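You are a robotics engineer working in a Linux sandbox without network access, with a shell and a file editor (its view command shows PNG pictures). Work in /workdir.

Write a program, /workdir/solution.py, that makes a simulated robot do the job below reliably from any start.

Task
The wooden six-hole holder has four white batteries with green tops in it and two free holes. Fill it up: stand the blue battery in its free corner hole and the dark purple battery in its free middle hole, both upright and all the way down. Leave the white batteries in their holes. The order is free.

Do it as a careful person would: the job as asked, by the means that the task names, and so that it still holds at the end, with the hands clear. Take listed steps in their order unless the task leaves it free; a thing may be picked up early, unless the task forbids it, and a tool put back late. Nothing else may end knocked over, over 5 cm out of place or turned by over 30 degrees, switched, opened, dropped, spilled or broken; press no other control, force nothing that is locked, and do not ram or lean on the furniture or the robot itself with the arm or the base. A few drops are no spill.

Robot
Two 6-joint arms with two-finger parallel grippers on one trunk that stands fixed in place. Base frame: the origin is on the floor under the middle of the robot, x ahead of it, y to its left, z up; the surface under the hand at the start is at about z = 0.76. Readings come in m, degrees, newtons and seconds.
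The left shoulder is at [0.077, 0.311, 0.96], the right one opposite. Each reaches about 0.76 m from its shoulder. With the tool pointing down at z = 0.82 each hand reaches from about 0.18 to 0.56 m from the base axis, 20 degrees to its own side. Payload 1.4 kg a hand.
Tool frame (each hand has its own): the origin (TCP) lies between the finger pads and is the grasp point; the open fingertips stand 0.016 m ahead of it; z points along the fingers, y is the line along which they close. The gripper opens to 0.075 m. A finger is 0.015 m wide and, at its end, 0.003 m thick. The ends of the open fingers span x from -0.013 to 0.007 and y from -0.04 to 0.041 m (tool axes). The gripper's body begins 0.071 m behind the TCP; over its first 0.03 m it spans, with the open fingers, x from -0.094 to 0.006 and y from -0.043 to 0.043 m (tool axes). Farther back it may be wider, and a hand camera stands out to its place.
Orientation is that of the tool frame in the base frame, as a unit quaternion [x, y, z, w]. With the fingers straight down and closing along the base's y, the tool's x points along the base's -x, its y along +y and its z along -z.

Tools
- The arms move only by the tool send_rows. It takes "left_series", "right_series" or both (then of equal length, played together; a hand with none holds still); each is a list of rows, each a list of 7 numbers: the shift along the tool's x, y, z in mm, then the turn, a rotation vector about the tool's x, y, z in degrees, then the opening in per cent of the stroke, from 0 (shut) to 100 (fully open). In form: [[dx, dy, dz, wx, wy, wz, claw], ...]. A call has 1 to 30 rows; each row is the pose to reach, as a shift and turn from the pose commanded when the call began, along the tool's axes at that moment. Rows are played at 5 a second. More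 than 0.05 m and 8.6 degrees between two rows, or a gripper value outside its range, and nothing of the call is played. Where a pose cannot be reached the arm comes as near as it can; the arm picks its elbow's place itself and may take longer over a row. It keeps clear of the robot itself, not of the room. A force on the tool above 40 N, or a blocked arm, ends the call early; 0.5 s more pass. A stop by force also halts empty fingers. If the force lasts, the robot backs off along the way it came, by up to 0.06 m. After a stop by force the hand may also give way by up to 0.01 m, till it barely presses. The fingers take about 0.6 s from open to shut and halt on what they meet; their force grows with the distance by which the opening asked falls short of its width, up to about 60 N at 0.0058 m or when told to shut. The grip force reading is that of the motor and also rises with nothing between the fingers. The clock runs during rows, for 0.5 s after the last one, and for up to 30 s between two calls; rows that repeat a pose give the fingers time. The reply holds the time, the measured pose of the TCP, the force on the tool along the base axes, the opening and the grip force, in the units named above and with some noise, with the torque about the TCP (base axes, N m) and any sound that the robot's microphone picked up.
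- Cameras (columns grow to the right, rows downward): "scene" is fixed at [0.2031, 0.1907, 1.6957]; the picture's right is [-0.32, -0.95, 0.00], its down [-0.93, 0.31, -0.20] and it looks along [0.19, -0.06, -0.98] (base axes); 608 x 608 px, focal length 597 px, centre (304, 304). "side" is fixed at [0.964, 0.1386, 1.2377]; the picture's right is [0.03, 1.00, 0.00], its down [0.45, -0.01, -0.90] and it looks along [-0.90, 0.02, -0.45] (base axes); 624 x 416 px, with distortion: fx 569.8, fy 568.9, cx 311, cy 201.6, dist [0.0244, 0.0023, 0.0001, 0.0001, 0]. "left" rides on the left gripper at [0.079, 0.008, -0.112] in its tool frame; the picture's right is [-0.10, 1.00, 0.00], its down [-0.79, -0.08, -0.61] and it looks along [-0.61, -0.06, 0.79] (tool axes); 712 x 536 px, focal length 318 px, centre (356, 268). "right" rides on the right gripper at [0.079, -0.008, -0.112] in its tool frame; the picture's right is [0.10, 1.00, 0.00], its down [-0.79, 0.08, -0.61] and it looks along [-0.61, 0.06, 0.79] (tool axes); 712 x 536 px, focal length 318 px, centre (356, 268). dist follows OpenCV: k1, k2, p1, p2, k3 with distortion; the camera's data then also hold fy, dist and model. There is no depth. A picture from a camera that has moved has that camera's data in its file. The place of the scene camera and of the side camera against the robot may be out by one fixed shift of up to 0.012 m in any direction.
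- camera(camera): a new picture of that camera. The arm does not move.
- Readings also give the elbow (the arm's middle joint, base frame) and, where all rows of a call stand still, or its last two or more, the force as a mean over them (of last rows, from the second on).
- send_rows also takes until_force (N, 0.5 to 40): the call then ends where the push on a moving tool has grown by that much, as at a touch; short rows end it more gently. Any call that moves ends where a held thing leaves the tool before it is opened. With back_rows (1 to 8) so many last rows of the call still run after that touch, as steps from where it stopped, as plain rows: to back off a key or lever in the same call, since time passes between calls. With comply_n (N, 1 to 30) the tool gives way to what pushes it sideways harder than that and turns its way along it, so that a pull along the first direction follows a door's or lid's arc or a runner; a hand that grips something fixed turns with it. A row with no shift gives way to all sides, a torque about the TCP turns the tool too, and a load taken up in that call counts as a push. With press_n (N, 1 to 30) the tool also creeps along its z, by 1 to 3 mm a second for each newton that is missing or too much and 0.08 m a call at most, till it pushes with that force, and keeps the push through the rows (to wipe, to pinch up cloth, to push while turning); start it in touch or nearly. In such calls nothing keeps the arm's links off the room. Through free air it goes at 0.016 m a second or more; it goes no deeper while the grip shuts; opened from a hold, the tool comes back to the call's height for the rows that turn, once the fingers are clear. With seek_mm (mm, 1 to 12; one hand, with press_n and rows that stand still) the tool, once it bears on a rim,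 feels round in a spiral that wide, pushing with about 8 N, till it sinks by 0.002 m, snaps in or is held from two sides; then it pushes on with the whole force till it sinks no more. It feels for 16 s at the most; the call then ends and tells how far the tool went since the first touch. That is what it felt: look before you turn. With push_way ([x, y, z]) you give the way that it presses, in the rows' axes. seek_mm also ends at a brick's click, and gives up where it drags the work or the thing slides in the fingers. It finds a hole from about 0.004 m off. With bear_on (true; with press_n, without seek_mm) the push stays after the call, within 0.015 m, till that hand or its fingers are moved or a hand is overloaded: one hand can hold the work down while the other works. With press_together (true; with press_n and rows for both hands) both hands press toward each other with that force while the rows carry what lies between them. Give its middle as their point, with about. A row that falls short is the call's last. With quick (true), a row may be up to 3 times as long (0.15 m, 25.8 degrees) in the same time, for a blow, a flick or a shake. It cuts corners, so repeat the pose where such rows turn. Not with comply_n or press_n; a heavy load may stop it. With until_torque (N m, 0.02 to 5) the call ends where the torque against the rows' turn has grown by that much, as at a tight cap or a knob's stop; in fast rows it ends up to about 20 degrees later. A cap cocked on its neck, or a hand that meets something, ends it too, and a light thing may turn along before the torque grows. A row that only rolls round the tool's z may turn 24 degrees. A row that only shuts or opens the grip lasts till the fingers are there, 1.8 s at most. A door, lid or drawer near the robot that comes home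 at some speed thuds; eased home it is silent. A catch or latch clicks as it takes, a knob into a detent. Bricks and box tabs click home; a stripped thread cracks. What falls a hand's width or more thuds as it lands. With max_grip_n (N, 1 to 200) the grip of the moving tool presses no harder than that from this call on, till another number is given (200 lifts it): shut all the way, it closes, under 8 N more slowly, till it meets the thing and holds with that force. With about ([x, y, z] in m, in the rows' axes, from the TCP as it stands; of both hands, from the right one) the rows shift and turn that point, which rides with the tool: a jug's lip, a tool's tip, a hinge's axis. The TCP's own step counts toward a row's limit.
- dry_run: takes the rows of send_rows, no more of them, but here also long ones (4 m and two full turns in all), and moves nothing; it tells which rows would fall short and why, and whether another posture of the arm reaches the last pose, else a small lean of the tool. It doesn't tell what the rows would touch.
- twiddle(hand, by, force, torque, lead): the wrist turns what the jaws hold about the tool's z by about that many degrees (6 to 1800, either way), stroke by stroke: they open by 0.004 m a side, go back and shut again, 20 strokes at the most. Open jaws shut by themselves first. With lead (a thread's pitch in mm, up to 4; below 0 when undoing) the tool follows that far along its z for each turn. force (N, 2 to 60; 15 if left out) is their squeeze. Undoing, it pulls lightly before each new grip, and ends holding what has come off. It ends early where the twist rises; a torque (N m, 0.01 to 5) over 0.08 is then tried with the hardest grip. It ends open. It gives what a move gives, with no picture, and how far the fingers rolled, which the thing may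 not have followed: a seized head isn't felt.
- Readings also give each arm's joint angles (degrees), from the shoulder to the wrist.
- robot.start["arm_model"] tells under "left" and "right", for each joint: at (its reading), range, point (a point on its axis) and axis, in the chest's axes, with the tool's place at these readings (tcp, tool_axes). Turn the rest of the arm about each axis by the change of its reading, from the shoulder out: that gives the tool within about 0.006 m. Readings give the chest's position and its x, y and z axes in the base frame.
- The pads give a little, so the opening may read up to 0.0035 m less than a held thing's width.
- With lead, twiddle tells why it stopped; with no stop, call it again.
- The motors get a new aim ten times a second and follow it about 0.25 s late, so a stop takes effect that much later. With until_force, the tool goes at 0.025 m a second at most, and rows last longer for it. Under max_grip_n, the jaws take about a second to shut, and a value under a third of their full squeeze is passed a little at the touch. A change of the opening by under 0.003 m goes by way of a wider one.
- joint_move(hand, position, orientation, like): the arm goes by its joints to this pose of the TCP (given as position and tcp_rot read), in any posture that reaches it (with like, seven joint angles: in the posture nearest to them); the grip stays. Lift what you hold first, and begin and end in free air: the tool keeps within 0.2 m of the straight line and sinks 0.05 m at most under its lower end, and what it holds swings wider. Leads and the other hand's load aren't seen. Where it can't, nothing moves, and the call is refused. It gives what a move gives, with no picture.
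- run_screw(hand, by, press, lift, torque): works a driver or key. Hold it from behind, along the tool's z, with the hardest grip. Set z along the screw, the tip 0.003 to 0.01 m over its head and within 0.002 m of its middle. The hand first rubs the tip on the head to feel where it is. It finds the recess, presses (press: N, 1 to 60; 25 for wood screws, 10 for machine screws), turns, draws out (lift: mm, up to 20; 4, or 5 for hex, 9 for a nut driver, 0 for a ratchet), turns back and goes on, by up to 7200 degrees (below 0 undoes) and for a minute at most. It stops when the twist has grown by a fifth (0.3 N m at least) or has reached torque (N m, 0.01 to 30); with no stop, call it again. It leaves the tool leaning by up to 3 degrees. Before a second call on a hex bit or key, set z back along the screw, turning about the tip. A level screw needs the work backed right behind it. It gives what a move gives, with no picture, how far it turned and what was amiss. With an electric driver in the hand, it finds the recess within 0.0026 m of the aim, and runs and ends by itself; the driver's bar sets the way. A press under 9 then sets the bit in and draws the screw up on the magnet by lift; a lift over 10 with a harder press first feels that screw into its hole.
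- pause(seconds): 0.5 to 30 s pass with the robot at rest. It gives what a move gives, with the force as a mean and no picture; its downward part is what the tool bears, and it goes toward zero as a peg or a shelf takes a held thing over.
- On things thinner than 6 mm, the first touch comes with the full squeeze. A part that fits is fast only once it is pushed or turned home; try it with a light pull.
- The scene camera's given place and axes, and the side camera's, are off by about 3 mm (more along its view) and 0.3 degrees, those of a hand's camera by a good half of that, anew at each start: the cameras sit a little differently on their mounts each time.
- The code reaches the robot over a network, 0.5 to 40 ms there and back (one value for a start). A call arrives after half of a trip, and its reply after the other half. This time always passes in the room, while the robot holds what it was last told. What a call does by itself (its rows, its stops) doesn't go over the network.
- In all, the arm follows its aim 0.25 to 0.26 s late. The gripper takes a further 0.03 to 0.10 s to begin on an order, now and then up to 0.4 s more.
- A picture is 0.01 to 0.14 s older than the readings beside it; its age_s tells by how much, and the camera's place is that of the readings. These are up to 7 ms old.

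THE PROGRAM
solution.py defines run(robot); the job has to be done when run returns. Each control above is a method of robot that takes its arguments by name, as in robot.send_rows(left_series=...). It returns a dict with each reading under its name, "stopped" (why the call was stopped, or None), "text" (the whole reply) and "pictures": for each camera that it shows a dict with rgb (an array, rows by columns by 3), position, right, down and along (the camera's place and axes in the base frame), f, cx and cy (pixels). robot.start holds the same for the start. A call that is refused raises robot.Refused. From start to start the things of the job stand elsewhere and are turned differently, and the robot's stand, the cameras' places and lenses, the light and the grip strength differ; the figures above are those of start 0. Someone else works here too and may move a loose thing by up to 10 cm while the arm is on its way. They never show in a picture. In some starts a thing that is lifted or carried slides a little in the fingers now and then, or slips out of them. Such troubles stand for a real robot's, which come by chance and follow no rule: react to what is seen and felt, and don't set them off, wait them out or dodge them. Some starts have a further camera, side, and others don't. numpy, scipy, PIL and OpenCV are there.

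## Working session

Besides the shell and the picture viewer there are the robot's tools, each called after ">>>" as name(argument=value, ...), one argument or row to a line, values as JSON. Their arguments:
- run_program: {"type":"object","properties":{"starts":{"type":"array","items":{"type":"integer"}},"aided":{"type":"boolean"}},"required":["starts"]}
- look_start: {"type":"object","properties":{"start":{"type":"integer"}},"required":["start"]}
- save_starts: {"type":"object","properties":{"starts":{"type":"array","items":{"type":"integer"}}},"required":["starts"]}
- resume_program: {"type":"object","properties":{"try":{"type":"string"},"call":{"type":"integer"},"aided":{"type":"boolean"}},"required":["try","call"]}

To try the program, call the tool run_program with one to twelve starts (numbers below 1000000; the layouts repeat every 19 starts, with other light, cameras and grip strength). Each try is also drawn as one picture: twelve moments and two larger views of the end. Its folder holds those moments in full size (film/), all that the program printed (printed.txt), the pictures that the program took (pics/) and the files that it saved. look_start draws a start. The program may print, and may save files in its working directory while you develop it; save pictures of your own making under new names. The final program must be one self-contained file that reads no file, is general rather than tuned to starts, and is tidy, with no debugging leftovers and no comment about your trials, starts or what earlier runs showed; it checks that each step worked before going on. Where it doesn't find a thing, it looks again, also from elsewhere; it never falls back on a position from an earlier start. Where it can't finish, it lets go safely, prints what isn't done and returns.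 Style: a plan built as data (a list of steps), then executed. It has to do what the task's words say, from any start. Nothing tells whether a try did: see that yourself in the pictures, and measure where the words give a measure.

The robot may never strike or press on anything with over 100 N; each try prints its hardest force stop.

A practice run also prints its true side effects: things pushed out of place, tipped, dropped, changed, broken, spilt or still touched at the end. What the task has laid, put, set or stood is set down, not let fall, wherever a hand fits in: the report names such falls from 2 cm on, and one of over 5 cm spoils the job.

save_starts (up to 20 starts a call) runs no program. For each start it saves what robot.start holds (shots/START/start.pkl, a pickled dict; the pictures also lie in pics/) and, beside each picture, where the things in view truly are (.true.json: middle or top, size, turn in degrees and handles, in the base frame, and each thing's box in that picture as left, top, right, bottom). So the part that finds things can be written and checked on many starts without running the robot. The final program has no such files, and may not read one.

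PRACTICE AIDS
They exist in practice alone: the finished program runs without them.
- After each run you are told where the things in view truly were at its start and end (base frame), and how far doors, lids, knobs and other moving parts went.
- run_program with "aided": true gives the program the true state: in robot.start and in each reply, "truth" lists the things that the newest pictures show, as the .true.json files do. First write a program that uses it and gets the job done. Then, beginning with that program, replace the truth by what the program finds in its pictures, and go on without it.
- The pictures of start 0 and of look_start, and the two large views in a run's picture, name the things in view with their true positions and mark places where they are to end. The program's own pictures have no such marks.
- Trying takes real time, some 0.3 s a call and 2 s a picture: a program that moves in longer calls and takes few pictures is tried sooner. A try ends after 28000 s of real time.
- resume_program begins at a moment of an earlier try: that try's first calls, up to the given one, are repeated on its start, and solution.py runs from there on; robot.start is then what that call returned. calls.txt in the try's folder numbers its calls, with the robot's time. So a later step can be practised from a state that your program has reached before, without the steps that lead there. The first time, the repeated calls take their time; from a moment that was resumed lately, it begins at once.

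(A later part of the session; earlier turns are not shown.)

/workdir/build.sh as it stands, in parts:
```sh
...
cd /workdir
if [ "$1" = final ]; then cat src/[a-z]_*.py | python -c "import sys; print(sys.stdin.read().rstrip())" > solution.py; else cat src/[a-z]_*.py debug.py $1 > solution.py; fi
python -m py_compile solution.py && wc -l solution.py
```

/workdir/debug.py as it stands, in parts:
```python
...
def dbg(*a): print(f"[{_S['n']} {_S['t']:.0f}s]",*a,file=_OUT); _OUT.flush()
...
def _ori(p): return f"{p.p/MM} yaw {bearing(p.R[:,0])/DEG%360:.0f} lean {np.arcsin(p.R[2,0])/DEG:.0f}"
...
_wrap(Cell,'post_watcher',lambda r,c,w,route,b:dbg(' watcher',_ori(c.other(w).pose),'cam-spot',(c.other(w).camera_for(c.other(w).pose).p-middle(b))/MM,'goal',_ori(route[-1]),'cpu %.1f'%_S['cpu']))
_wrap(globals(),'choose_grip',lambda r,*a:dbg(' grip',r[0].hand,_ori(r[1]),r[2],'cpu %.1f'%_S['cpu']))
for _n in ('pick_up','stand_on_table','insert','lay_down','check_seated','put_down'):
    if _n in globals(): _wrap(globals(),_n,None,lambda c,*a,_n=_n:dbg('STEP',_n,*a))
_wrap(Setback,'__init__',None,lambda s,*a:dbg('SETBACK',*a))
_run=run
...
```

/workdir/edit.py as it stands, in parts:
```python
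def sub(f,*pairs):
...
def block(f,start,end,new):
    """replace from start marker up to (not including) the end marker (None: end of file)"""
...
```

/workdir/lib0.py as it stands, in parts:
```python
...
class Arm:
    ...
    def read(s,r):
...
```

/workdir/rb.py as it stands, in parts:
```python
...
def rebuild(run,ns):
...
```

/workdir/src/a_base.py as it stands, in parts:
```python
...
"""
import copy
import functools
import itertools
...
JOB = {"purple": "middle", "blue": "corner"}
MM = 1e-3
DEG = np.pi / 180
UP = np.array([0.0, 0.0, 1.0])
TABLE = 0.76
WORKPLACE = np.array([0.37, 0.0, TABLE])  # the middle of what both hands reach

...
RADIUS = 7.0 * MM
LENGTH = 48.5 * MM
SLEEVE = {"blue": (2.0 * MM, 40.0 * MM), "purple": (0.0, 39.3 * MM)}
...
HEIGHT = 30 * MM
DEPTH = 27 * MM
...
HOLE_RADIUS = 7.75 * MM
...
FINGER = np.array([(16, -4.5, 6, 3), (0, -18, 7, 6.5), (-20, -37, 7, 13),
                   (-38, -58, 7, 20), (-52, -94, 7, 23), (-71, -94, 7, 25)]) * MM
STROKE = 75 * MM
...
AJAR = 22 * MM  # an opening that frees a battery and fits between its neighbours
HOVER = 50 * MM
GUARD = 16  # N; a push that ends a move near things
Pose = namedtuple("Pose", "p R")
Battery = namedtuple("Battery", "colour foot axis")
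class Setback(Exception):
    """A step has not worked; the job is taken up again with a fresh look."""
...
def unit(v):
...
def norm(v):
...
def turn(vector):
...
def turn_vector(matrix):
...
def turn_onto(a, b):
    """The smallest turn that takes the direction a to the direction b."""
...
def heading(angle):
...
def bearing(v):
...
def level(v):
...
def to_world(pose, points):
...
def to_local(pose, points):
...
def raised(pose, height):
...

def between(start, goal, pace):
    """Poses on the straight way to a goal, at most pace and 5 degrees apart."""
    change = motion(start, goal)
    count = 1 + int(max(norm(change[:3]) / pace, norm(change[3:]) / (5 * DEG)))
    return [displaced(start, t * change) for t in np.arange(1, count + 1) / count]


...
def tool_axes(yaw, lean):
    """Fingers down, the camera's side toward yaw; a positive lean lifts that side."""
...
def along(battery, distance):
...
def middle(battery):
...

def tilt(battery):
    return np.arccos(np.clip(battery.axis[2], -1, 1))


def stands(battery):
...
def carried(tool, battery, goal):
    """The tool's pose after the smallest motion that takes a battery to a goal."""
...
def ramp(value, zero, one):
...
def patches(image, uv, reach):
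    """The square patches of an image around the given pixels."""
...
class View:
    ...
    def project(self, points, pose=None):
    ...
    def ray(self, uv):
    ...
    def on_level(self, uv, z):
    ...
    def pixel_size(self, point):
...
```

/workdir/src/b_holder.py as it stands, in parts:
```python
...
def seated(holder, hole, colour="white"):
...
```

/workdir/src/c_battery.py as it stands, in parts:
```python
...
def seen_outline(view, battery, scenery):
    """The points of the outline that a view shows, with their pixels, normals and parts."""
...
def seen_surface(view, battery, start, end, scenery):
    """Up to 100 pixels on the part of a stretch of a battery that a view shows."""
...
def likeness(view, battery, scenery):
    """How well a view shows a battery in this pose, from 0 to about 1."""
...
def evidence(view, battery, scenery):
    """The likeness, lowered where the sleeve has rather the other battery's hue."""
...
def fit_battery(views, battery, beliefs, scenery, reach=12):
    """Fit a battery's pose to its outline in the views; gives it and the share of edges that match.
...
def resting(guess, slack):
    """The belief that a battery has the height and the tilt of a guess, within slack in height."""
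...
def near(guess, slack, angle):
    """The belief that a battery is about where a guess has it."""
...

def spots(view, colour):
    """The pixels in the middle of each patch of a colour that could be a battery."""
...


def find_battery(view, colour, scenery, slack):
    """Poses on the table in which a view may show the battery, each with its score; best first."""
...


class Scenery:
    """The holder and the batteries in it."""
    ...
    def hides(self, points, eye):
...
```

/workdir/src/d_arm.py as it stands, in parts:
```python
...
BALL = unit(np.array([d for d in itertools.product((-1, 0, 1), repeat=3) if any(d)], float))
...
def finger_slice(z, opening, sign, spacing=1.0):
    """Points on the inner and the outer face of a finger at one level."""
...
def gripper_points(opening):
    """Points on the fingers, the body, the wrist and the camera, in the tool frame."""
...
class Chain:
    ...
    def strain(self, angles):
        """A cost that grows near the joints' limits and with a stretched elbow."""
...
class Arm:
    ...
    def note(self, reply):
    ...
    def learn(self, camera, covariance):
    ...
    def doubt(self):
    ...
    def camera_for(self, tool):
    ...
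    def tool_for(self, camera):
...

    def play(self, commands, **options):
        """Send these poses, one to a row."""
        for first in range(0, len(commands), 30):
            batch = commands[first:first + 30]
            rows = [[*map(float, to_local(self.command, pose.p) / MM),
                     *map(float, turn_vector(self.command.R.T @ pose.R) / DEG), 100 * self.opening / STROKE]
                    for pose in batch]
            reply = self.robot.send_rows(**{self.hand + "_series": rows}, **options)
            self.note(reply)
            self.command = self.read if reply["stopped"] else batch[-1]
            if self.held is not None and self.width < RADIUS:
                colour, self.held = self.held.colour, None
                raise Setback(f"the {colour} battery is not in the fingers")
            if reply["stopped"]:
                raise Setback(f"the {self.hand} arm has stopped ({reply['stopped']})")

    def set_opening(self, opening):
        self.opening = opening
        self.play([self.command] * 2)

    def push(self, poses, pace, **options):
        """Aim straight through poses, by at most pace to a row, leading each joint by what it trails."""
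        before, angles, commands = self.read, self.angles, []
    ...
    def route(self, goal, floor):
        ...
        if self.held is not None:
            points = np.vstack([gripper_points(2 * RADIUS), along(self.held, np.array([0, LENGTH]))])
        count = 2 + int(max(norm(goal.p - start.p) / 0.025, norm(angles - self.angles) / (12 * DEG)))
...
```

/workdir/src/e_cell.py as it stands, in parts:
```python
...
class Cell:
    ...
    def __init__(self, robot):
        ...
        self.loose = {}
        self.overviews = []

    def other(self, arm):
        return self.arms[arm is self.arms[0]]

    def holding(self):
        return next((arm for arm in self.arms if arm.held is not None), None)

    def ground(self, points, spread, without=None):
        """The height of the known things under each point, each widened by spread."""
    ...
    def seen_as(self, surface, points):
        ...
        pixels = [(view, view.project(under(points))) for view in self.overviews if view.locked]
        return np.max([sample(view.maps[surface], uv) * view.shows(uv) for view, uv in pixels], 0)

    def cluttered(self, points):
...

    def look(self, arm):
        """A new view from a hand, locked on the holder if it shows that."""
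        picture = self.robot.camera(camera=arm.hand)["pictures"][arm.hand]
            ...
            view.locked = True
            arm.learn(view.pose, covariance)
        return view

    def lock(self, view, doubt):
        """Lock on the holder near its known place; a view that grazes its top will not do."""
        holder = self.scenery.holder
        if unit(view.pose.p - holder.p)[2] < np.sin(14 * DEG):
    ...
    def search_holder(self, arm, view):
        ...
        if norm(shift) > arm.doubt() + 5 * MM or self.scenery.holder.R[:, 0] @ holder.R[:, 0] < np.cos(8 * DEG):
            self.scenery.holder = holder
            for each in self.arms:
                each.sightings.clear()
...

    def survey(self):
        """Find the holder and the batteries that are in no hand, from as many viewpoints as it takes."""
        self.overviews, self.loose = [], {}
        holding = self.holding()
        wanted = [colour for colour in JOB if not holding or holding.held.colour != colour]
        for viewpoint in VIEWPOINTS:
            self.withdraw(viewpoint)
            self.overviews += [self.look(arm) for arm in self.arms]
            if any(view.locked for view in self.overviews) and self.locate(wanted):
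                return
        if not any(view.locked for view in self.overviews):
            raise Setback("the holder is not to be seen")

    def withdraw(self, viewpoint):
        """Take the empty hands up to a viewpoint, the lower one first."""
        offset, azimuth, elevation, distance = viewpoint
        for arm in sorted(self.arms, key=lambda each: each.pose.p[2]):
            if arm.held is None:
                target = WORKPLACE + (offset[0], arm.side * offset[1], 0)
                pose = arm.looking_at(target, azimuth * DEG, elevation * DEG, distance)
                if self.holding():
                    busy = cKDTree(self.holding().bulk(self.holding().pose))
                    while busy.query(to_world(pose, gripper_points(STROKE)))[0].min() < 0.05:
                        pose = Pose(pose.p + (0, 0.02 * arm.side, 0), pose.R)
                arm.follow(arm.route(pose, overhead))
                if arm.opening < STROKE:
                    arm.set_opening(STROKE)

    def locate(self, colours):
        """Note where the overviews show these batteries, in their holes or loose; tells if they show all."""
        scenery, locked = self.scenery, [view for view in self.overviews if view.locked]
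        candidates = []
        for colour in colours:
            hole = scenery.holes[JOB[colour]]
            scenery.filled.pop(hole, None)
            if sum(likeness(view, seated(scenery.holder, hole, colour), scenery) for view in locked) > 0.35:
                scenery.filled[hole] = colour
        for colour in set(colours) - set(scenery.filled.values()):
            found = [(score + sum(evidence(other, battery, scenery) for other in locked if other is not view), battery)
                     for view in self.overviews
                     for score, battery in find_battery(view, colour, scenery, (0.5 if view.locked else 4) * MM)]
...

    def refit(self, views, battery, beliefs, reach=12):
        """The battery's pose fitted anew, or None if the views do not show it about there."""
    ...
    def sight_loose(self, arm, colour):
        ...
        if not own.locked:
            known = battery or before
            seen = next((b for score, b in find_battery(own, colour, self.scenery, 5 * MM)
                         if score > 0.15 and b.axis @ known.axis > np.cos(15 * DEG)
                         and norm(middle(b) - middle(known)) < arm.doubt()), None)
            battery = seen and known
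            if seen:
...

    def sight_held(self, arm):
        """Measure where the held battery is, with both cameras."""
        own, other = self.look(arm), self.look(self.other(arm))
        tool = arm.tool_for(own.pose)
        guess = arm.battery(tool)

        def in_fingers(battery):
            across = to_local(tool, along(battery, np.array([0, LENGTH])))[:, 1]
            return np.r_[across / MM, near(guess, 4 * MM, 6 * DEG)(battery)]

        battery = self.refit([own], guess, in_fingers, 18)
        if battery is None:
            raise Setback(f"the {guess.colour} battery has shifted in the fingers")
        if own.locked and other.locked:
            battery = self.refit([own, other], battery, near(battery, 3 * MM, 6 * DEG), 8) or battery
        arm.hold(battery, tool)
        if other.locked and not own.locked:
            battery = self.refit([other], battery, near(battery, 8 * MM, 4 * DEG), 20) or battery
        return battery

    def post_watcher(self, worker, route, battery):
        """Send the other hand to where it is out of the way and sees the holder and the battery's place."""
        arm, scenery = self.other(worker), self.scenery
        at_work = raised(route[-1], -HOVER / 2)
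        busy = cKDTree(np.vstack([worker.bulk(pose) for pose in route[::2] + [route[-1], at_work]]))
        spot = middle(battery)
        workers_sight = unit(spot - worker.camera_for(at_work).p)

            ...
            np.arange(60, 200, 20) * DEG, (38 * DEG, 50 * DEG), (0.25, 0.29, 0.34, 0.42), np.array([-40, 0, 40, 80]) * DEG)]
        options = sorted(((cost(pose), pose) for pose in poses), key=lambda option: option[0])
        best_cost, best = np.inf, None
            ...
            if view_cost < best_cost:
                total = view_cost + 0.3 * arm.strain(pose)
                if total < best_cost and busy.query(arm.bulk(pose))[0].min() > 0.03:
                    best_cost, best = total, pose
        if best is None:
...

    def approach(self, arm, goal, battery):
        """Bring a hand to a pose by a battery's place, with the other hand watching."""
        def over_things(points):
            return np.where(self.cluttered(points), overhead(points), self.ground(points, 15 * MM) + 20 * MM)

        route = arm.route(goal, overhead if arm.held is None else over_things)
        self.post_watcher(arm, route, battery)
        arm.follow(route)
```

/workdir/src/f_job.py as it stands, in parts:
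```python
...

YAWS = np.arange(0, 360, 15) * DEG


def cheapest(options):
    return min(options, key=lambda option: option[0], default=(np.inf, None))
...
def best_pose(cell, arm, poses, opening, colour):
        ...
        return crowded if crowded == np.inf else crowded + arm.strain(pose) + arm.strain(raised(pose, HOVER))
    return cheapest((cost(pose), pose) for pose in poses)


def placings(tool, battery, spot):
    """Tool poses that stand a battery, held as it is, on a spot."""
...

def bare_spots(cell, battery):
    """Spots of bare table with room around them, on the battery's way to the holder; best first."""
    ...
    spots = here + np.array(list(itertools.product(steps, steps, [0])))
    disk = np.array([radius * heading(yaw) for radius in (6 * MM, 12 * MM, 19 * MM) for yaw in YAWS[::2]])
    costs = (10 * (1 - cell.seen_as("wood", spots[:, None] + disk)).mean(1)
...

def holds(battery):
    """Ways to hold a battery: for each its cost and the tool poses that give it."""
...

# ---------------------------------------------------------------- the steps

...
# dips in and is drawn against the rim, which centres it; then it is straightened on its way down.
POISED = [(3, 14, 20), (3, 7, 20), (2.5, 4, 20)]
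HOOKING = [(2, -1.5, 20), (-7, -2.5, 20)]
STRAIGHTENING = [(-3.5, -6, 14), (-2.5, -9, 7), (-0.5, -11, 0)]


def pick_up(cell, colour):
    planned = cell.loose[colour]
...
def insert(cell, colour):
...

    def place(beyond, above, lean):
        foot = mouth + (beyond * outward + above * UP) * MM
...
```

```bash
cd /workdir && cp -r src bak/src_013 && python - <<'EOF'
from edit import *
sub('src/a_base.py','''def between(start, goal, pace):
    """Poses on the straight way to a goal, at most pace and 5 degrees apart."""''','''def between(start, goal, pace, swing=5 * DEG):
    """Poses on the straight way to a goal, at most pace and swing apart."""''','norm(change[3:]) / (5 * DEG)','norm(change[3:]) / swing',
'''def tilt(battery):''','''def ends(battery):
    return along(battery, np.array([0, LENGTH]))


def shifted(battery, shift):
    return battery._replace(foot=battery.foot + shift)


def tilt(battery):''','import copy\n','import contextlib\nimport copy\n')

sub('src/c_battery.py','def spots(view, colour):','''def in_fingers(guess, tool):
    """The belief that a held battery may have slid along the fingers, but not through them."""
    loosely = near(guess, 4 * MM, 6 * DEG)
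    return lambda battery: np.r_[(ends(battery) - ends(guess)) @ tool.R[:, 1] / MM, loosely(battery)]


def seek(view, battery, reach, scenery):
    """The battery shifted across a view, by up to reach, to where the sleeve's colour is."""
    size = view.pixel_size(middle(battery))
    _, uv, normals, _ = seen_outline(view, battery, scenery)
    sleeve = seen_surface(view, battery, *SLEEVE[battery.colour], scenery)
    if len(uv) == 0 or len(sleeve) == 0:
        return battery
    pixels = int(reach / size)
    inside, around = (sum(patches(view.maps[battery.colour], part, pixels)) / len(part)
                      for part in (sleeve, uv + 3 * normals))
    shift = np.array(cv2.minMaxLoc(inside - around)[3]) - pixels
    return shifted(battery, view.pose.R[:, :2] @ shift * size)


def blobs(view, colour):''')
block('src/c_battery.py','def find_battery','class Scenery','''def sleeve_spots(view, colour):
    return blobs(view, "purple") + (blobs(view, "azure") if colour == "blue" else [])


def find_on_table(view, colour, scenery):
    """Poses, standing or lying on the table, in which a view may show a battery."""
    found, half = [], np.mean(SLEEVE[colour])
    for uv in sleeve_spots(view, colour):
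        guesses = [Battery(colour, view.on_level(uv, TABLE + max(half * axis[2], RADIUS)) - half * axis, axis)
                   for axis in [UP] + [heading(yaw) for yaw in YAWS]]
        lying = sorted(guesses[1:], key=lambda guess: -likeness(view, guess, scenery))
        for guess in guesses[:1] + lying[:2]:
            if likeness(view, guess, scenery) > 0.03:
                beliefs = resting(guess, (0.5 if view.locked else 4) * MM)
                found.append(fit_battery([view], guess, beliefs, scenery))
    return [battery for battery, share in found if share > 0.2]


def find_anywhere(views, colour, scenery):
    """Poses of any kind in which several views together may show a battery."""
    rays = [(view.pose.p, view.ray(uv)) for view in views for uv in sleeve_spots(view, colour)]
    crossings = []
    for (p, a), (q, b) in itertools.combinations(rays, 2):
        if a @ b < np.cos(20 * DEG):
            s, t = np.linalg.lstsq(np.column_stack([a, -b]), q - p, rcond=None)[0]
            point = (p + s * a + q + t * b) / 2
            if (norm(p + s * a - point) < 5 * MM and 0 < point[2] - TABLE < HEIGHT + LENGTH
                    and all(norm(point - other) > 8 * MM for other in crossings)):
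                crossings.append(point)
    axes = [UP] + [np.cos(angle) * UP + np.sin(angle) * heading(yaw)
                   for angle in np.array([30, 60, 90, 120]) * DEG for yaw in YAWS[::2]]
    found = []
    for point in sorted(crossings, key=lambda crossing: norm(crossing - scenery.holder.p))[:5]:
        guesses = [Battery(colour, point - np.mean(SLEEVE[colour]) * axis, axis) for axis in axes]
        guesses.sort(key=lambda guess: -sum(likeness(view, guess, scenery) for view in views))
        found += [fit_battery(views, guess, near(guess, 10 * MM, 30 * DEG), scenery) for guess in guesses[:2]]
    return [battery for battery, share in found if share > 0.2]


''')
sub('src/a_base.py','TABLE = 0.76\n','YAWS = np.arange(0, 360, 15) * DEG\nTABLE = 0.76\n')

block('src/d_arm.py','    def play(self','    def set_opening','''    def play(self, commands, **options):
        """Send these poses as rows."""
        commands = [row for before, after in zip([self.command] + commands, commands)
                    for row in between(before, after, 45 * MM, 8 * DEG)]
        for first in range(0, len(commands), 30):
            batch = commands[first:first + 30]
            rows = [[*map(float, to_local(self.command, pose.p) / MM),
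                     *map(float, turn_vector(self.command.R.T @ pose.R) / DEG), float(100 * self.opening / STROKE)]
                    for pose in batch]
            reply = self.robot.send_rows(**{self.hand + "_series": rows}, **options)
            self.note(reply)
            hindrance = reply["stopped"]
            if "out of reach" in reply["text"] and norm(batch[-1].p - self.read.p) > 15 * MM:
                hindrance = "it cannot get there"
            self.command = self.read if hindrance else batch[-1]
            if self.held is not None and self.width < RADIUS:
                colour, self.held = self.held.colour, None
                raise Setback(f"the {colour} battery is not in the fingers")
            if hindrance:
                raise Setback(f"the {self.hand} arm has stopped ({hindrance})")

''')
sub('src/d_arm.py','gripper_points(2 * RADIUS), along(self.held, np.array([0, LENGTH]))]','gripper_points(round(self.width, 2)), ends(self.held)]')

sub('src/e_cell.py','''        self.overviews = []

''','''        self.overviews = []
        self.setbacks = 0
        self.random = np.random.default_rng(0)

    def scatter(self):
        """A small extra cost, by which the choices come to differ after repeated setbacks."""
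        return self.random.uniform(0, np.clip(self.setbacks - 1, 0, 2))

''')
block('src/e_cell.py','    def survey(self','    def refit','''    def survey(self):
        """Find the holder and, unless a hand holds one, the batteries, from as many viewpoints as it takes."""
        earlier, self.overviews = self.overviews, []
        for count, viewpoint in enumerate(VIEWPOINTS):
            self.withdraw(viewpoint)
            self.overviews += [self.look(arm) for arm in self.arms]
            if any(view.locked for view in self.overviews):
                if self.holding():
                    self.overviews = earlier[:4] + self.overviews
                    return
                if self.locate() and count >= self.setbacks // 3:
                    return
        if not any(view.locked for view in self.overviews):
            raise Setback("the holder is not to be seen")

    def withdraw(self, viewpoint):
        """Take the empty hands up to a viewpoint, the lower one first, as far as they get."""
        offset, azimuth, elevation, distance = viewpoint
        for arm in sorted(self.arms, key=lambda each: each.pose.p[2]):
            if arm.held is None:
                target = WORKPLACE + (offset[0], arm.side * offset[1], 0)
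                pose = arm.looking_at(target, azimuth * DEG, elevation * DEG, distance)
                if self.holding():
                    busy = cKDTree(self.holding().bulk(self.holding().pose))
                    while busy.query(to_world(pose, gripper_points(STROKE)))[0].min() < 0.08:
                        pose = Pose(pose.p + (0, 0.02 * arm.side, 0), pose.R)
                with contextlib.suppress(Setback):
                    arm.follow(arm.route(pose, overhead))
                if arm.opening < STROKE and arm.pose.p[2] > TABLE + HEADROOM:
                    arm.set_opening(STROKE)

    def locate(self):
        """Note where the overviews show the batteries, in their holes or loose; tells if that is sure."""
        scenery, locked = self.scenery, [view for view in self.overviews if view.locked]
        scenery.filled = {hole: colour for hole, colour in scenery.filled.items() if colour not in JOB}
        for colour, name in JOB.items():
            battery = seated(scenery.holder, scenery.holes[name], colour)
            down, proud = (sum(likeness(view, shifted(battery, lift * UP), scenery) for view in locked)
                           for lift in (0, 6 * MM))
            if down > max(proud, 0.12 * len(locked)):
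                scenery.filled[scenery.holes[name]] = colour

        def merit(choice):
            places = [middle(battery) for _, _, battery in choice if battery]
            clash = any(norm(a - b) < 1.5 * RADIUS for a, b in itertools.combinations(places, 2))
            return 0 if clash else sum(score for score, _, _ in choice)

        choice = max(itertools.product(*map(self.candidates, self.still_to_do())), key=merit)
        self.loose = {battery.colour: battery for _, _, battery in choice if battery}
        return all(sure for _, sure, _ in choice)

    def still_to_do(self):
        return [colour for colour in JOB if not self.scenery or colour not in self.scenery.filled.values()]

    def candidates(self, colour):
        """Where a loose battery may be, or None: each with a score and whether two views agree on it."""
        locked = [view for view in self.overviews if view.locked]

        def rated(battery, views):
            scores = sorted([0] + [evidence(view, battery, self.scenery) for view in views])
            return sum(scores), scores[-2] > 0.15, battery

        found = [(0.25, False, None)]
        for view in self.overviews:
            for battery in find_on_table(view, colour, self.scenery):
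                battery = self.refit(locked, battery, resting(battery, MM)) or battery
                found.append(rated(battery, {view, *locked}))
        if self.setbacks or not max(found, key=lambda option: option[0])[1]:
            for battery in find_anywhere(locked, colour, self.scenery):
                score, sure, _ = rated(battery, locked)
                found.append((0.85 * score * sure, sure, battery))
        return found

''')
block('src/e_cell.py','            known = battery or before\n','            battery = seen and known','''            known = battery or before
            guess = seek(own, known, arm.doubt(), self.scenery)
            guess = shifted(guess, own.on_level(own.project(middle(guess)), middle(known)[2]) - middle(guess))
            seen = self.refit([own], guess, near(guess, 3 * MM, 4 * DEG))
''')
block('src/e_cell.py','    def sight_held','        spot = middle(battery)\n','''    def sight_held(self, arm):
        """Measure where the held battery is, with both cameras; it may have slid or swung in the fingers."""
        own, other = self.look(arm), self.look(self.other(arm))
        views = [view for view in (own, other) if view.locked] or [own]
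        tool = arm.tool_for(own.pose)
        best_score, best = 0.0, None
        for swing in np.array([0, -15, 15, -30, 30, -50, 50]) * DEG:
            guess = arm.battery(Pose(tool.p, tool.R @ turn([0, swing, 0])))
            held = self.refit([own], guess, in_fingers(guess, tool), 18) or guess
            battery = self.refit(views, held, near(held, 6 * MM, 5 * DEG), 18)
            if battery:
                held = battery if own in views else held
                score = likeness(own, held, self.scenery) + likeness(views[-1], battery, self.scenery)
                if score > best_score:
                    best_score, best = score + 0.15 * (swing == 0), (held, battery)
            if best_score > 1.1:
                break
        if best is None:
            raise Setback(f"the {arm.held.colour} battery is not to be seen in the fingers")
        arm.hold(best[0], tool)
        return best[1]

    def post_watcher(self, worker, route, battery):
        """Send the other hand to where it is off the worker's route and sees the holder and the battery's place."""
        arm, scenery, at_work = self.other(worker), self.scenery, route[-1]
        busy = cKDTree(np.vstack([worker.bulk(pose) for pose in route]))
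''')
sub('src/e_cell.py','''sorted(((cost(pose), pose) for pose in poses)''','''sorted(((cost(pose) + self.scatter(), pose) for pose in poses)''',
'''                total = view_cost + 0.3 * arm.strain(pose)
                if total < best_cost and busy.query(arm.bulk(pose))[0].min() > 0.03:
''','''                gap = busy.query(arm.bulk(pose))[0].min()
                total = view_cost + 0.3 * arm.strain(pose) + 6 * ramp(gap, 0.08 + 0.02 * min(self.setbacks, 3), 0.02)
                if total < best_cost and gap > 0.02:
''','''    def approach(self, arm, goal, battery):
        """Bring a hand to a pose by a battery's place, with the other hand watching."""''','''    def approach(self, arm, goal, battery, later=()):
        """Bring a hand to a pose by a battery's place; the other one watches, clear of the later poses too."""''',
'self.post_watcher(arm, route, battery)','self.post_watcher(arm, [*route[::2], goal, *later, raised(goal, -HOVER / 2)], battery)',
'''            arm.learn(view.pose, covariance)
''','''            arm.learn(view.pose, covariance)
            miss = view.project(self.scenery.holder.p, arm.camera_for(arm.pose)) - view.project(self.scenery.holder.p)
            if norm(miss) * view.pixel_size(self.scenery.holder.p) > 1.5 * MM:
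                arm.sightings.clear()  # they are from before the holder was nudged
                arm.learn(view.pose, covariance)
''','''            self.scenery.holder = holder
''','''            self.scenery.holder, self.overviews = holder, []
''')

block('src/f_job.py','YAWS = ','def cheapest','')
sub('src/f_job.py','    return cheapest((cost(pose), pose) for pose in poses)','    return cheapest((cost(pose) + cell.scatter(), pose) for pose in poses)',
'(6 * MM, 12 * MM, 19 * MM)','np.array([5, 9, 13, 19, 27]) * MM')
block('src/f_job.py','def placings','def bare_spots','''def placings(tool, battery, centre, axis):
    """Tool poses that give a battery, held as it is, a centre and an axis turned any way about the vertical."""
    pose = carried(tool, battery, Battery(battery.colour, centre - LENGTH / 2 * axis, axis))
    return [Pose(centre + turn(yaw * UP) @ (pose.p - centre), turn(yaw * UP) @ pose.R) for yaw in YAWS]


''')
block('src/f_job.py','def holds(battery)','# ---------------------------------------------------------------- the steps','''def astride(battery, distance, yaw, lean):
    """A tool pose with the fingertips just over what a lying battery rests on; yaw counts from its axis."""
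    R = tool_axes(bearing(battery.axis) + yaw * DEG, lean * DEG)
    tips = (np.array(finger_slice(FINGER[0, 0], 0, 1)) @ R[2]).min()
    return Pose(along(battery, distance) + (MM - RADIUS - tips) / R[2, 2] * R[:, 2], R)


def top_holds(battery):
    """Ways to hold a battery by its plus end: for each its cost and the tool poses that give it."""
    if stands(battery):
        R = turn_onto(UP, battery.axis)
        return [(-2 * lean, [Pose(along(battery, LENGTH), R @ tool_axes(yaw, lean)) for yaw in YAWS])
                for lean in (0, -15 * DEG, -30 * DEG)]
    return [((skew / 10) ** 2, [astride(battery, 35 * MM, 180 + skew, 31)]) for skew in range(-20, 21, 5)]


def middle_holds(battery):
    """Ways to hold a lying battery around its middle, or from end to end."""
    return [(abs(lean) / 40 + yaw % 180 / 60, [astride(battery, LENGTH / 2, yaw, lean)])
            for yaw in (0, 90, 180, 270) for lean in (-35, -18, 0, 18) if not stands(battery)]


def gripped(tool, battery):
    """The battery once the fingers have drawn it into their middle and turned it square."""
    closing, distance = tool.R[:, 1], (tool.p - battery.foot) @ battery.axis
    point, skew = along(battery, distance), battery.axis @ closing
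    axis = battery.axis if abs(skew) > 0.7 else unit(battery.axis - skew * closing)
    return Battery(battery.colour, point - (point - tool.p) @ closing * closing - distance * axis, axis)


def pose_in_hole(cell, arm, tool, battery):
    """The cost and the tool's pose with the battery, held as it is, down in its hole."""
    if -tool.R[:, 2] @ battery.axis < np.cos(40 * DEG):
        return np.inf, None
    centre = cell.scenery.mouth(JOB[battery.colour]) + (LENGTH / 2 - DEPTH) * UP
    return best_pose(cell, arm, placings(tool, battery, centre, UP), AJAR, battery.colour)


def pose_on_table(cell, arm, battery, poses_at):
    """The cost and the best of the poses at any bare spot that leave the hand's camera a free view."""
    options = []
    for rank, spot in enumerate(bare_spots(cell, battery)):
        poses = [pose for pose in poses_at(spot)
                 if not cell.scenery.hides(spot + 20 * MM * (UP + BALL), arm.camera_for(pose).p).any()]
        cost, pose = best_pose(cell, arm, poses, STROKE / 2, battery.colour)
        options.append((cost + 0.3 * rank, pose))
        if cost < 1:
            break
    return cheapest(options)


def pose_standing(cell, arm, tool, battery):
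    """The cost and the tool's pose with the battery, held as it is, standing on the table."""
    return pose_on_table(cell, arm, battery, lambda spot: placings(tool, battery, spot + LENGTH / 2 * UP, UP))


def pose_lying(cell, arm, tool, battery):
    """The cost and the tool's pose with the battery, held as it is, lying where a hand can stand it up."""
    def handy(pose):
        laid = Battery(battery.colour, to_world(pose, to_local(tool, battery.foot)), pose.R @ tool.R.T @ battery.axis)
        _, (grip,) = cheapest(top_holds(laid))
        return any(best_pose(cell, each, [grip], STROKE / 2, battery.colour)[0] < 3 for each in cell.arms)

    return pose_on_table(cell, arm, battery, lambda spot: filter(handy, placings(
        tool, battery, spot + RADIUS * UP, unit(level(battery.axis)))))


def choose_grip(cell, battery, stage):
    """The cost, arm, pose and opening to take a battery with, so that a stage can be done."""
    options = []
    for arm, (cost, poses) in itertools.product(cell.arms, stage.holds(battery)):
        extra = round(abs(poses[0].R[:, 1] @ battery.axis) * (LENGTH - 2 * RADIUS), 3)
        grips = [(*best_pose(cell, arm, poses, opening + extra, battery.colour), opening + extra)
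                 for opening in (STROKE / 2, AJAR)]
        grip_cost, grip, opening = grips[int(grips[1][0] + 0.5 < grips[0][0])]
        options.append((cost + grip_cost + cell.scatter(), arm, grip, opening))
    best = (np.inf, None, None, None)
    for cost, arm, grip, opening in sorted(options, key=lambda option: option[0]):
        if cost < best[0]:
            cost += stage.destination(cell, arm, grip, gripped(grip, battery))[0]
            best = cheapest([best, (cost, arm, grip, opening)])
    return best


''')
block('src/f_job.py','def pick_up(','    def place(','''def pick_up(cell, colour, stage):
    planned = cell.loose[colour]
    _, arm, grip, opening = choose_grip(cell, planned, stage)
    if arm is None:
        raise Setback(f"no hand can take the {colour} battery")
    cell.approach(arm, raised(grip, HOVER), planned)
    for height in (HOVER / 2, 4 * MM, 0):
        goal = raised(carried(grip, planned, cell.sight_loose(arm, colour)), height)
        arm.opening = opening
        above = raised(goal, arm.pose.p[2] - goal.p[2])
        arm.settle(above, above.p, 2.5 * MM)
        arm.follow([goal], 8 * MM, until_force=GUARD)
    arm.settle(goal, goal.p, 1.2 * MM, 2)
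    arm.hold(gripped(arm.pose, cell.loose.pop(colour)), arm.pose)
    arm.set_opening(0)


def let_go(arm, opening):
    """Ease off the push on the battery, open the fingers and take them up clear of it."""
    pose = arm.pose
    arm.play([arm.read])
    arm.held = None
    arm.set_opening(min(opening, STROKE))
    arm.follow([raised(pose, HOVER)], 6 * MM)


def destination(cell, stage):
    arm = cell.holding()
    cost, pose = stage.destination(cell, arm, arm.pose, arm.battery())
    if cost == np.inf:
        raise Setback(f"the {arm.held.colour} battery cannot be put down as it is held")
    return arm, pose


def set_on_table(cell, colour, stage):
    arm, pose = destination(cell, stage)
    goal = arm.battery(pose)
    cell.approach(arm, raised(pose, HOVER / 2), goal)
    for height in (14 * MM, 5 * MM):
        battery = cell.sight_held(arm)
        arm.follow([raised(carried(arm.pose, battery, goal), height)], 5 * MM, until_force=GUARD)
    battery = cell.sight_held(arm)
    for _ in range(3):
        # The table bears the battery once it fails to follow an aim below the table's top.
        offset = middle(battery) - middle(goal)
        aim = min(offset[2], 0) - 4 * MM
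        arm.push([carried(arm.pose, battery, shifted(goal, level(offset) + aim * UP))], 2 * MM, until_force=GUARD)
        battery = cell.sight_held(arm)
        offset = middle(battery) - middle(goal)
        if aim + 2.5 * MM < offset[2] < 4 * MM and battery.axis @ goal.axis > np.cos(5 * DEG):
            cell.loose[colour] = shifted(goal, level(offset))
            let_go(arm, arm.width + 25 * MM)
            return
    raise Setback(f"the {colour} battery has not come to rest on the table")


def insert(cell, colour, stage):
    arm, pose = destination(cell, stage)
    mouth = cell.scenery.mouth(JOB[colour])
    outward = unit(level(mouth - arm.chain.points[0]))

''')
block('src/f_job.py','    def place(',None,'''    def place(beyond, above, lean, tool=None):
        foot = mouth + (beyond * outward + above * UP) * MM
        axis = np.cos(lean * DEG) * UP - np.sin(lean * DEG) * outward
        return carried(tool or arm.pose, arm.battery(tool), Battery(colour, foot, axis)), foot

    def depth():
        """How far the foot is down in the hole, by a new look."""
        if not cell.look(arm).locked:
            raise Setback("the holder is out of sight")
        offset = arm.battery().foot - mouth
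        return -offset[2] if norm(level(offset)) < HOLE_RADIUS else -np.inf

    waiting = place(*WAITING, pose)[0]
    cell.approach(arm, waiting, arm.battery(waiting), [place(*HOOKING[-1], pose)[0]])
    for _ in range(4):
        cell.sight_held(arm)
        arm.follow([place(*step)[0] for step in POISED[:-1]], 8 * MM)
        depth()
        arm.settle(*place(*POISED[-1]), MM)
        arm.push([arm.sparing(*place(*step), 8 * DEG) for step in HOOKING], 2 * MM)
        if depth() > -1.5 * MM:
            arm.push([place(*step)[0] for step in STRAIGHTENING], 2 * MM)
            if depth() > 3.5 * MM:
                arm.push([place(*HOME)[0]], 4 * MM)
                if depth() > DEPTH / 2:
                    let_go(arm, AJAR)
                    return
        arm.follow([raised(arm.pose, mouth[2] + 10 * MM - arm.battery().foot[2]), place(*WAITING)[0]], 5 * MM)
    raise Setback(f"the {colour} battery has not gone into its hole")


def height_over_things(cell, battery):
    spine = along(battery, np.linspace(0, LENGTH, 8))
    return (spine[:, 2] - RADIUS * np.sin(tilt(battery)) - cell.ground(spine, RADIUS)).min()


def lift_clear(cell):
    """Take a held battery slowly up from whatever it may touch."""
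    arm = cell.holding()
    if arm:
        arm.follow([raised(arm.pose, max(0, 20 * MM - height_over_things(cell, arm.battery())))], 5 * MM)


def put_aside(cell):
    """Lower a held battery to the table by feel, and let go of it."""
    arm = cell.holding()
    with contextlib.suppress(Setback):
        cost, pose = cheapest(choose(cell, arm, arm.pose, arm.battery()) for choose in (pose_standing, pose_lying))
        if cost < np.inf:
            arm.follow(arm.route(raised(pose, 15 * MM), cell.over_things))
    with contextlib.suppress(Setback):
        arm.push([raised(arm.pose, -height_over_things(cell, arm.battery()) - 5 * MM)], 3 * MM, until_force=GUARD)
    let_go(arm, arm.width + 10 * MM)


# ---------------------------------------------------------------- the plan

# A battery goes through as many of these as it needs: laid handy, stood up, put in.
Stage = namedtuple("Stage", "holds destination put")
STAGES = [Stage(middle_holds, pose_lying, set_on_table),
          Stage(top_holds, pose_standing, set_on_table),
          Stage(top_holds, pose_in_hole, insert)]
ROUNDS = 20


def make_plan(cell, colour):
    """The steps that take a battery from where it is into its hole, as (action, stage)."""
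    arm = cell.holding()
    for first, stage in reversed(list(enumerate(STAGES))):
        if arm:
            cost = stage.destination(cell, arm, arm.pose, arm.battery())[0]
        else:
            cost = choose_grip(cell, cell.loose[colour], stage)[0]
        if cost < np.inf:
            plan = [(action, each) for each in STAGES[first:] for action in (pick_up, each.put)]
            return plan[1:] if arm else plan
    raise Setback(f"there is no way to go on with the {colour} battery")


def next_battery(cell, attempts):
    """The held battery, else a standing one before a lying one, unless it has given much trouble."""
    if cell.holding():
        return cell.holding().held.colour
    return min(cell.loose, key=lambda colour: (attempts[colour] // 5, tilt(cell.loose[colour])), default=None)


def run(robot):
    cell, attempts = Cell(robot), Counter()
    for _ in range(ROUNDS):
        try:
            lift_clear(cell)
            if cell.holding() and cell.setbacks % 4 == 0:
                put_aside(cell)
            cell.survey()
            if not cell.still_to_do():
                break
            colour = next_battery(cell, attempts)
            attempts[colour] += 1
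            if colour is None and attempts[colour] > 2:
                break
            if colour is None:
                raise Setback(f"the {cell.still_to_do()[0]} battery is not to be seen")
            for action, stage in make_plan(cell, colour):
                action(cell, colour, stage)
            cell.setbacks = 0
        except (Setback, robot.Refused) as setback:
            print(f"Setback: {setback}.")
            cell.setbacks += 1
    else:
        with contextlib.suppress(Setback, robot.Refused):
            if cell.holding():
                put_aside(cell)
            cell.survey()
    for colour, hole in JOB.items():
        state = "Not done: the {} battery is not" if colour in cell.still_to_do() else "Done: the {} battery is"
        print(state.format(colour), f"down in the {hole} hole.")
''')
sub('src/f_job.py','POISED = [(3, 14','WAITING = (0, 22, 0)\nPOISED = [(3, 14','(-0.5, -11, 0)]\n','(-0.5, -11, 0)]\nHOME = (0, -30, 0)\n')
sub('src/e_cell.py','''        def over_things(points):
            return np.where(self.cluttered(points), overhead(points), self.ground(points, 15 * MM) + 20 * MM)

''','','else over_things)','else self.over_things)','    def look(self, arm):\n','''    def over_things(self, points):
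        """How low these points of a hand may hang while it carries a battery."""
        return np.where(self.cluttered(points), overhead(points), self.ground(points, 15 * MM) + 20 * MM)

    def look(self, arm):
''','''for view, uv in pixels], 0)''','''for view, uv in pixels]
                      + [np.zeros(points.shape[:-1])], 0)''')
sub('debug.py',"dbg(' grip',r[0].hand,_ori(r[1]),r[2],","r[1] and dbg(' grip %.1f'%r[0],r[1].hand,_ori(r[2]),r[3],",
"('pick_up','stand_on_table','insert','lay_down','check_seated','put_down')","('pick_up','set_on_table','insert','put_aside')",
"dbg('STEP',_n,*a))\n","dbg('STEP',_n if not a or a[1].destination is not pose_lying or _n=='pick_up' else 'lay_down',*a[:1]))\nSTAGES=[s._replace(put=globals()[s.put.__name__]) for s in STAGES]\n")
EOF
./build.sh; cat > t27.py <<'EOF'
"""replay all surveys of the given runs"""
from rb import *
import re
for d in sorted(sum([glob.glob(f'runs/{p}*') for p in sys.argv[1:]],[])):
    run=d[5:]; out=[]
    for line in open(d+'/dbg.txt'):
        if 'SURVEY' in line:
            n=int(line[1:].split()[0]); c,L=rebuild(run,[n-1,n])
            if any(w<.02 for _,w in L[n]['tools']): continue
            S=c.scenery; t=time.time(); sure=c.locate(); t=time.time()-t
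            s=f"{n}:{'' if sure else 'UNSURE'}"
            done=[k for k in JOB if k not in c.still_to_do()]; full=dict(S.filled)
            for col in JOB:
                S.filled={h:k for h,k in full.items() if k!=col}; b=seated(S.holder,S.holes[JOB[col]],col)
                dn,pr=(sum(likeness(v,shifted(b,z*UP),S) for v in c.overviews) for z in (0,6*MM))
                if col in done or dn>.03: s+=f" {col[0].upper() if col in done else col[0]}{dn:.2f}/{pr:.2f}"
            S.filled=full
            for b in c.loose.values():
                T=L[n]['truth']; e=''
                if T: H=Pose(np.array(T['H']['centre'])+15*MM*UP,turn((T['H']['yaw']-90)*DEG*UP)); e='e%.0f'%(norm(along(b,25*MM)-to_world(S.holder,to_local(H,np.array(T[b.colour]['centre']))))/MM)
                s+=f" {b.colour[0]}({','.join('%.1f'%evidence(v,b,S) for v in c.overviews)}){e}"
            out.append(s)
    print(run[4:],*out)
EOF
python t27.py 012 013
```

```text
1687 solution.py
start1 4: p(0.8,0.9)e0 b(0.9,0.3)e1 104: P0.37/0.24 B0.31/0.20
start2 4:UNSURE p(0.0,0.8)e0 b(0.6,0.0)e50 45: P0.40/0.24 b(0.6,0.4)e0 121:UNSURE p0.17/0.05 B0.30/0.24
start3 4: p(0.8,1.0)e0 b(1.0,0.5)e1 120: P0.80/0.42 B0.63/0.51
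start6 4: p(0.9,1.0)e0 b(1.0,0.9)e1 100: P1.03/0.56 B0.99/0.81
start0 4: p(0.8,0.9)e1 b(1.0,0.7)e0 106: P0.70/0.37 B0.65/0.54
start10 4: p(0.7,0.8)e1 b(1.0,0.7)e0 108: P0.66/0.36 B0.84/0.68
start11 4: p(0.7,0.8)e1 b(0.9,0.8)e1 138: P0.68/0.36 B0.46/0.42
start12 4: p(0.8,0.9)e1 b(1.0,0.7)e1 46: P0.68/0.41 b(0.7,0.8)e1 54: P0.70/0.40 b(0.8,0.8)e2 62: P0.84/0.46 b(0.7,0.8)e1 70: P0.58/0.35 b(0.8,0.8)e1 78: P0.67/0.39 b(0.8,0.8)e1 86: P0.65/0.39 b(0.8,0.8)e1 94: P0.64/0.38 b(0.7,0.8)e1
start5 4: p(0.8,0.9)e0 b(1.0,0.8)e0 110: P0.48/0.26 B0.46/0.37
start7 4: p(0.7,0.9)e0 b(1.0,0.3)e0 48: P0.94/0.53 b(0.9,0.6)e0
start8 4:UNSURE p(1.0,0.8)e1 b(1.0,0.0)e0 46: P1.42/0.82 b(1.0,0.7)e1 115: P1.37/0.77 B1.15/0.91
start9 4: p(0.8,0.9)e1 b(1.0,0.6)e2 103: P1.08/0.60 B1.01/0.85
```

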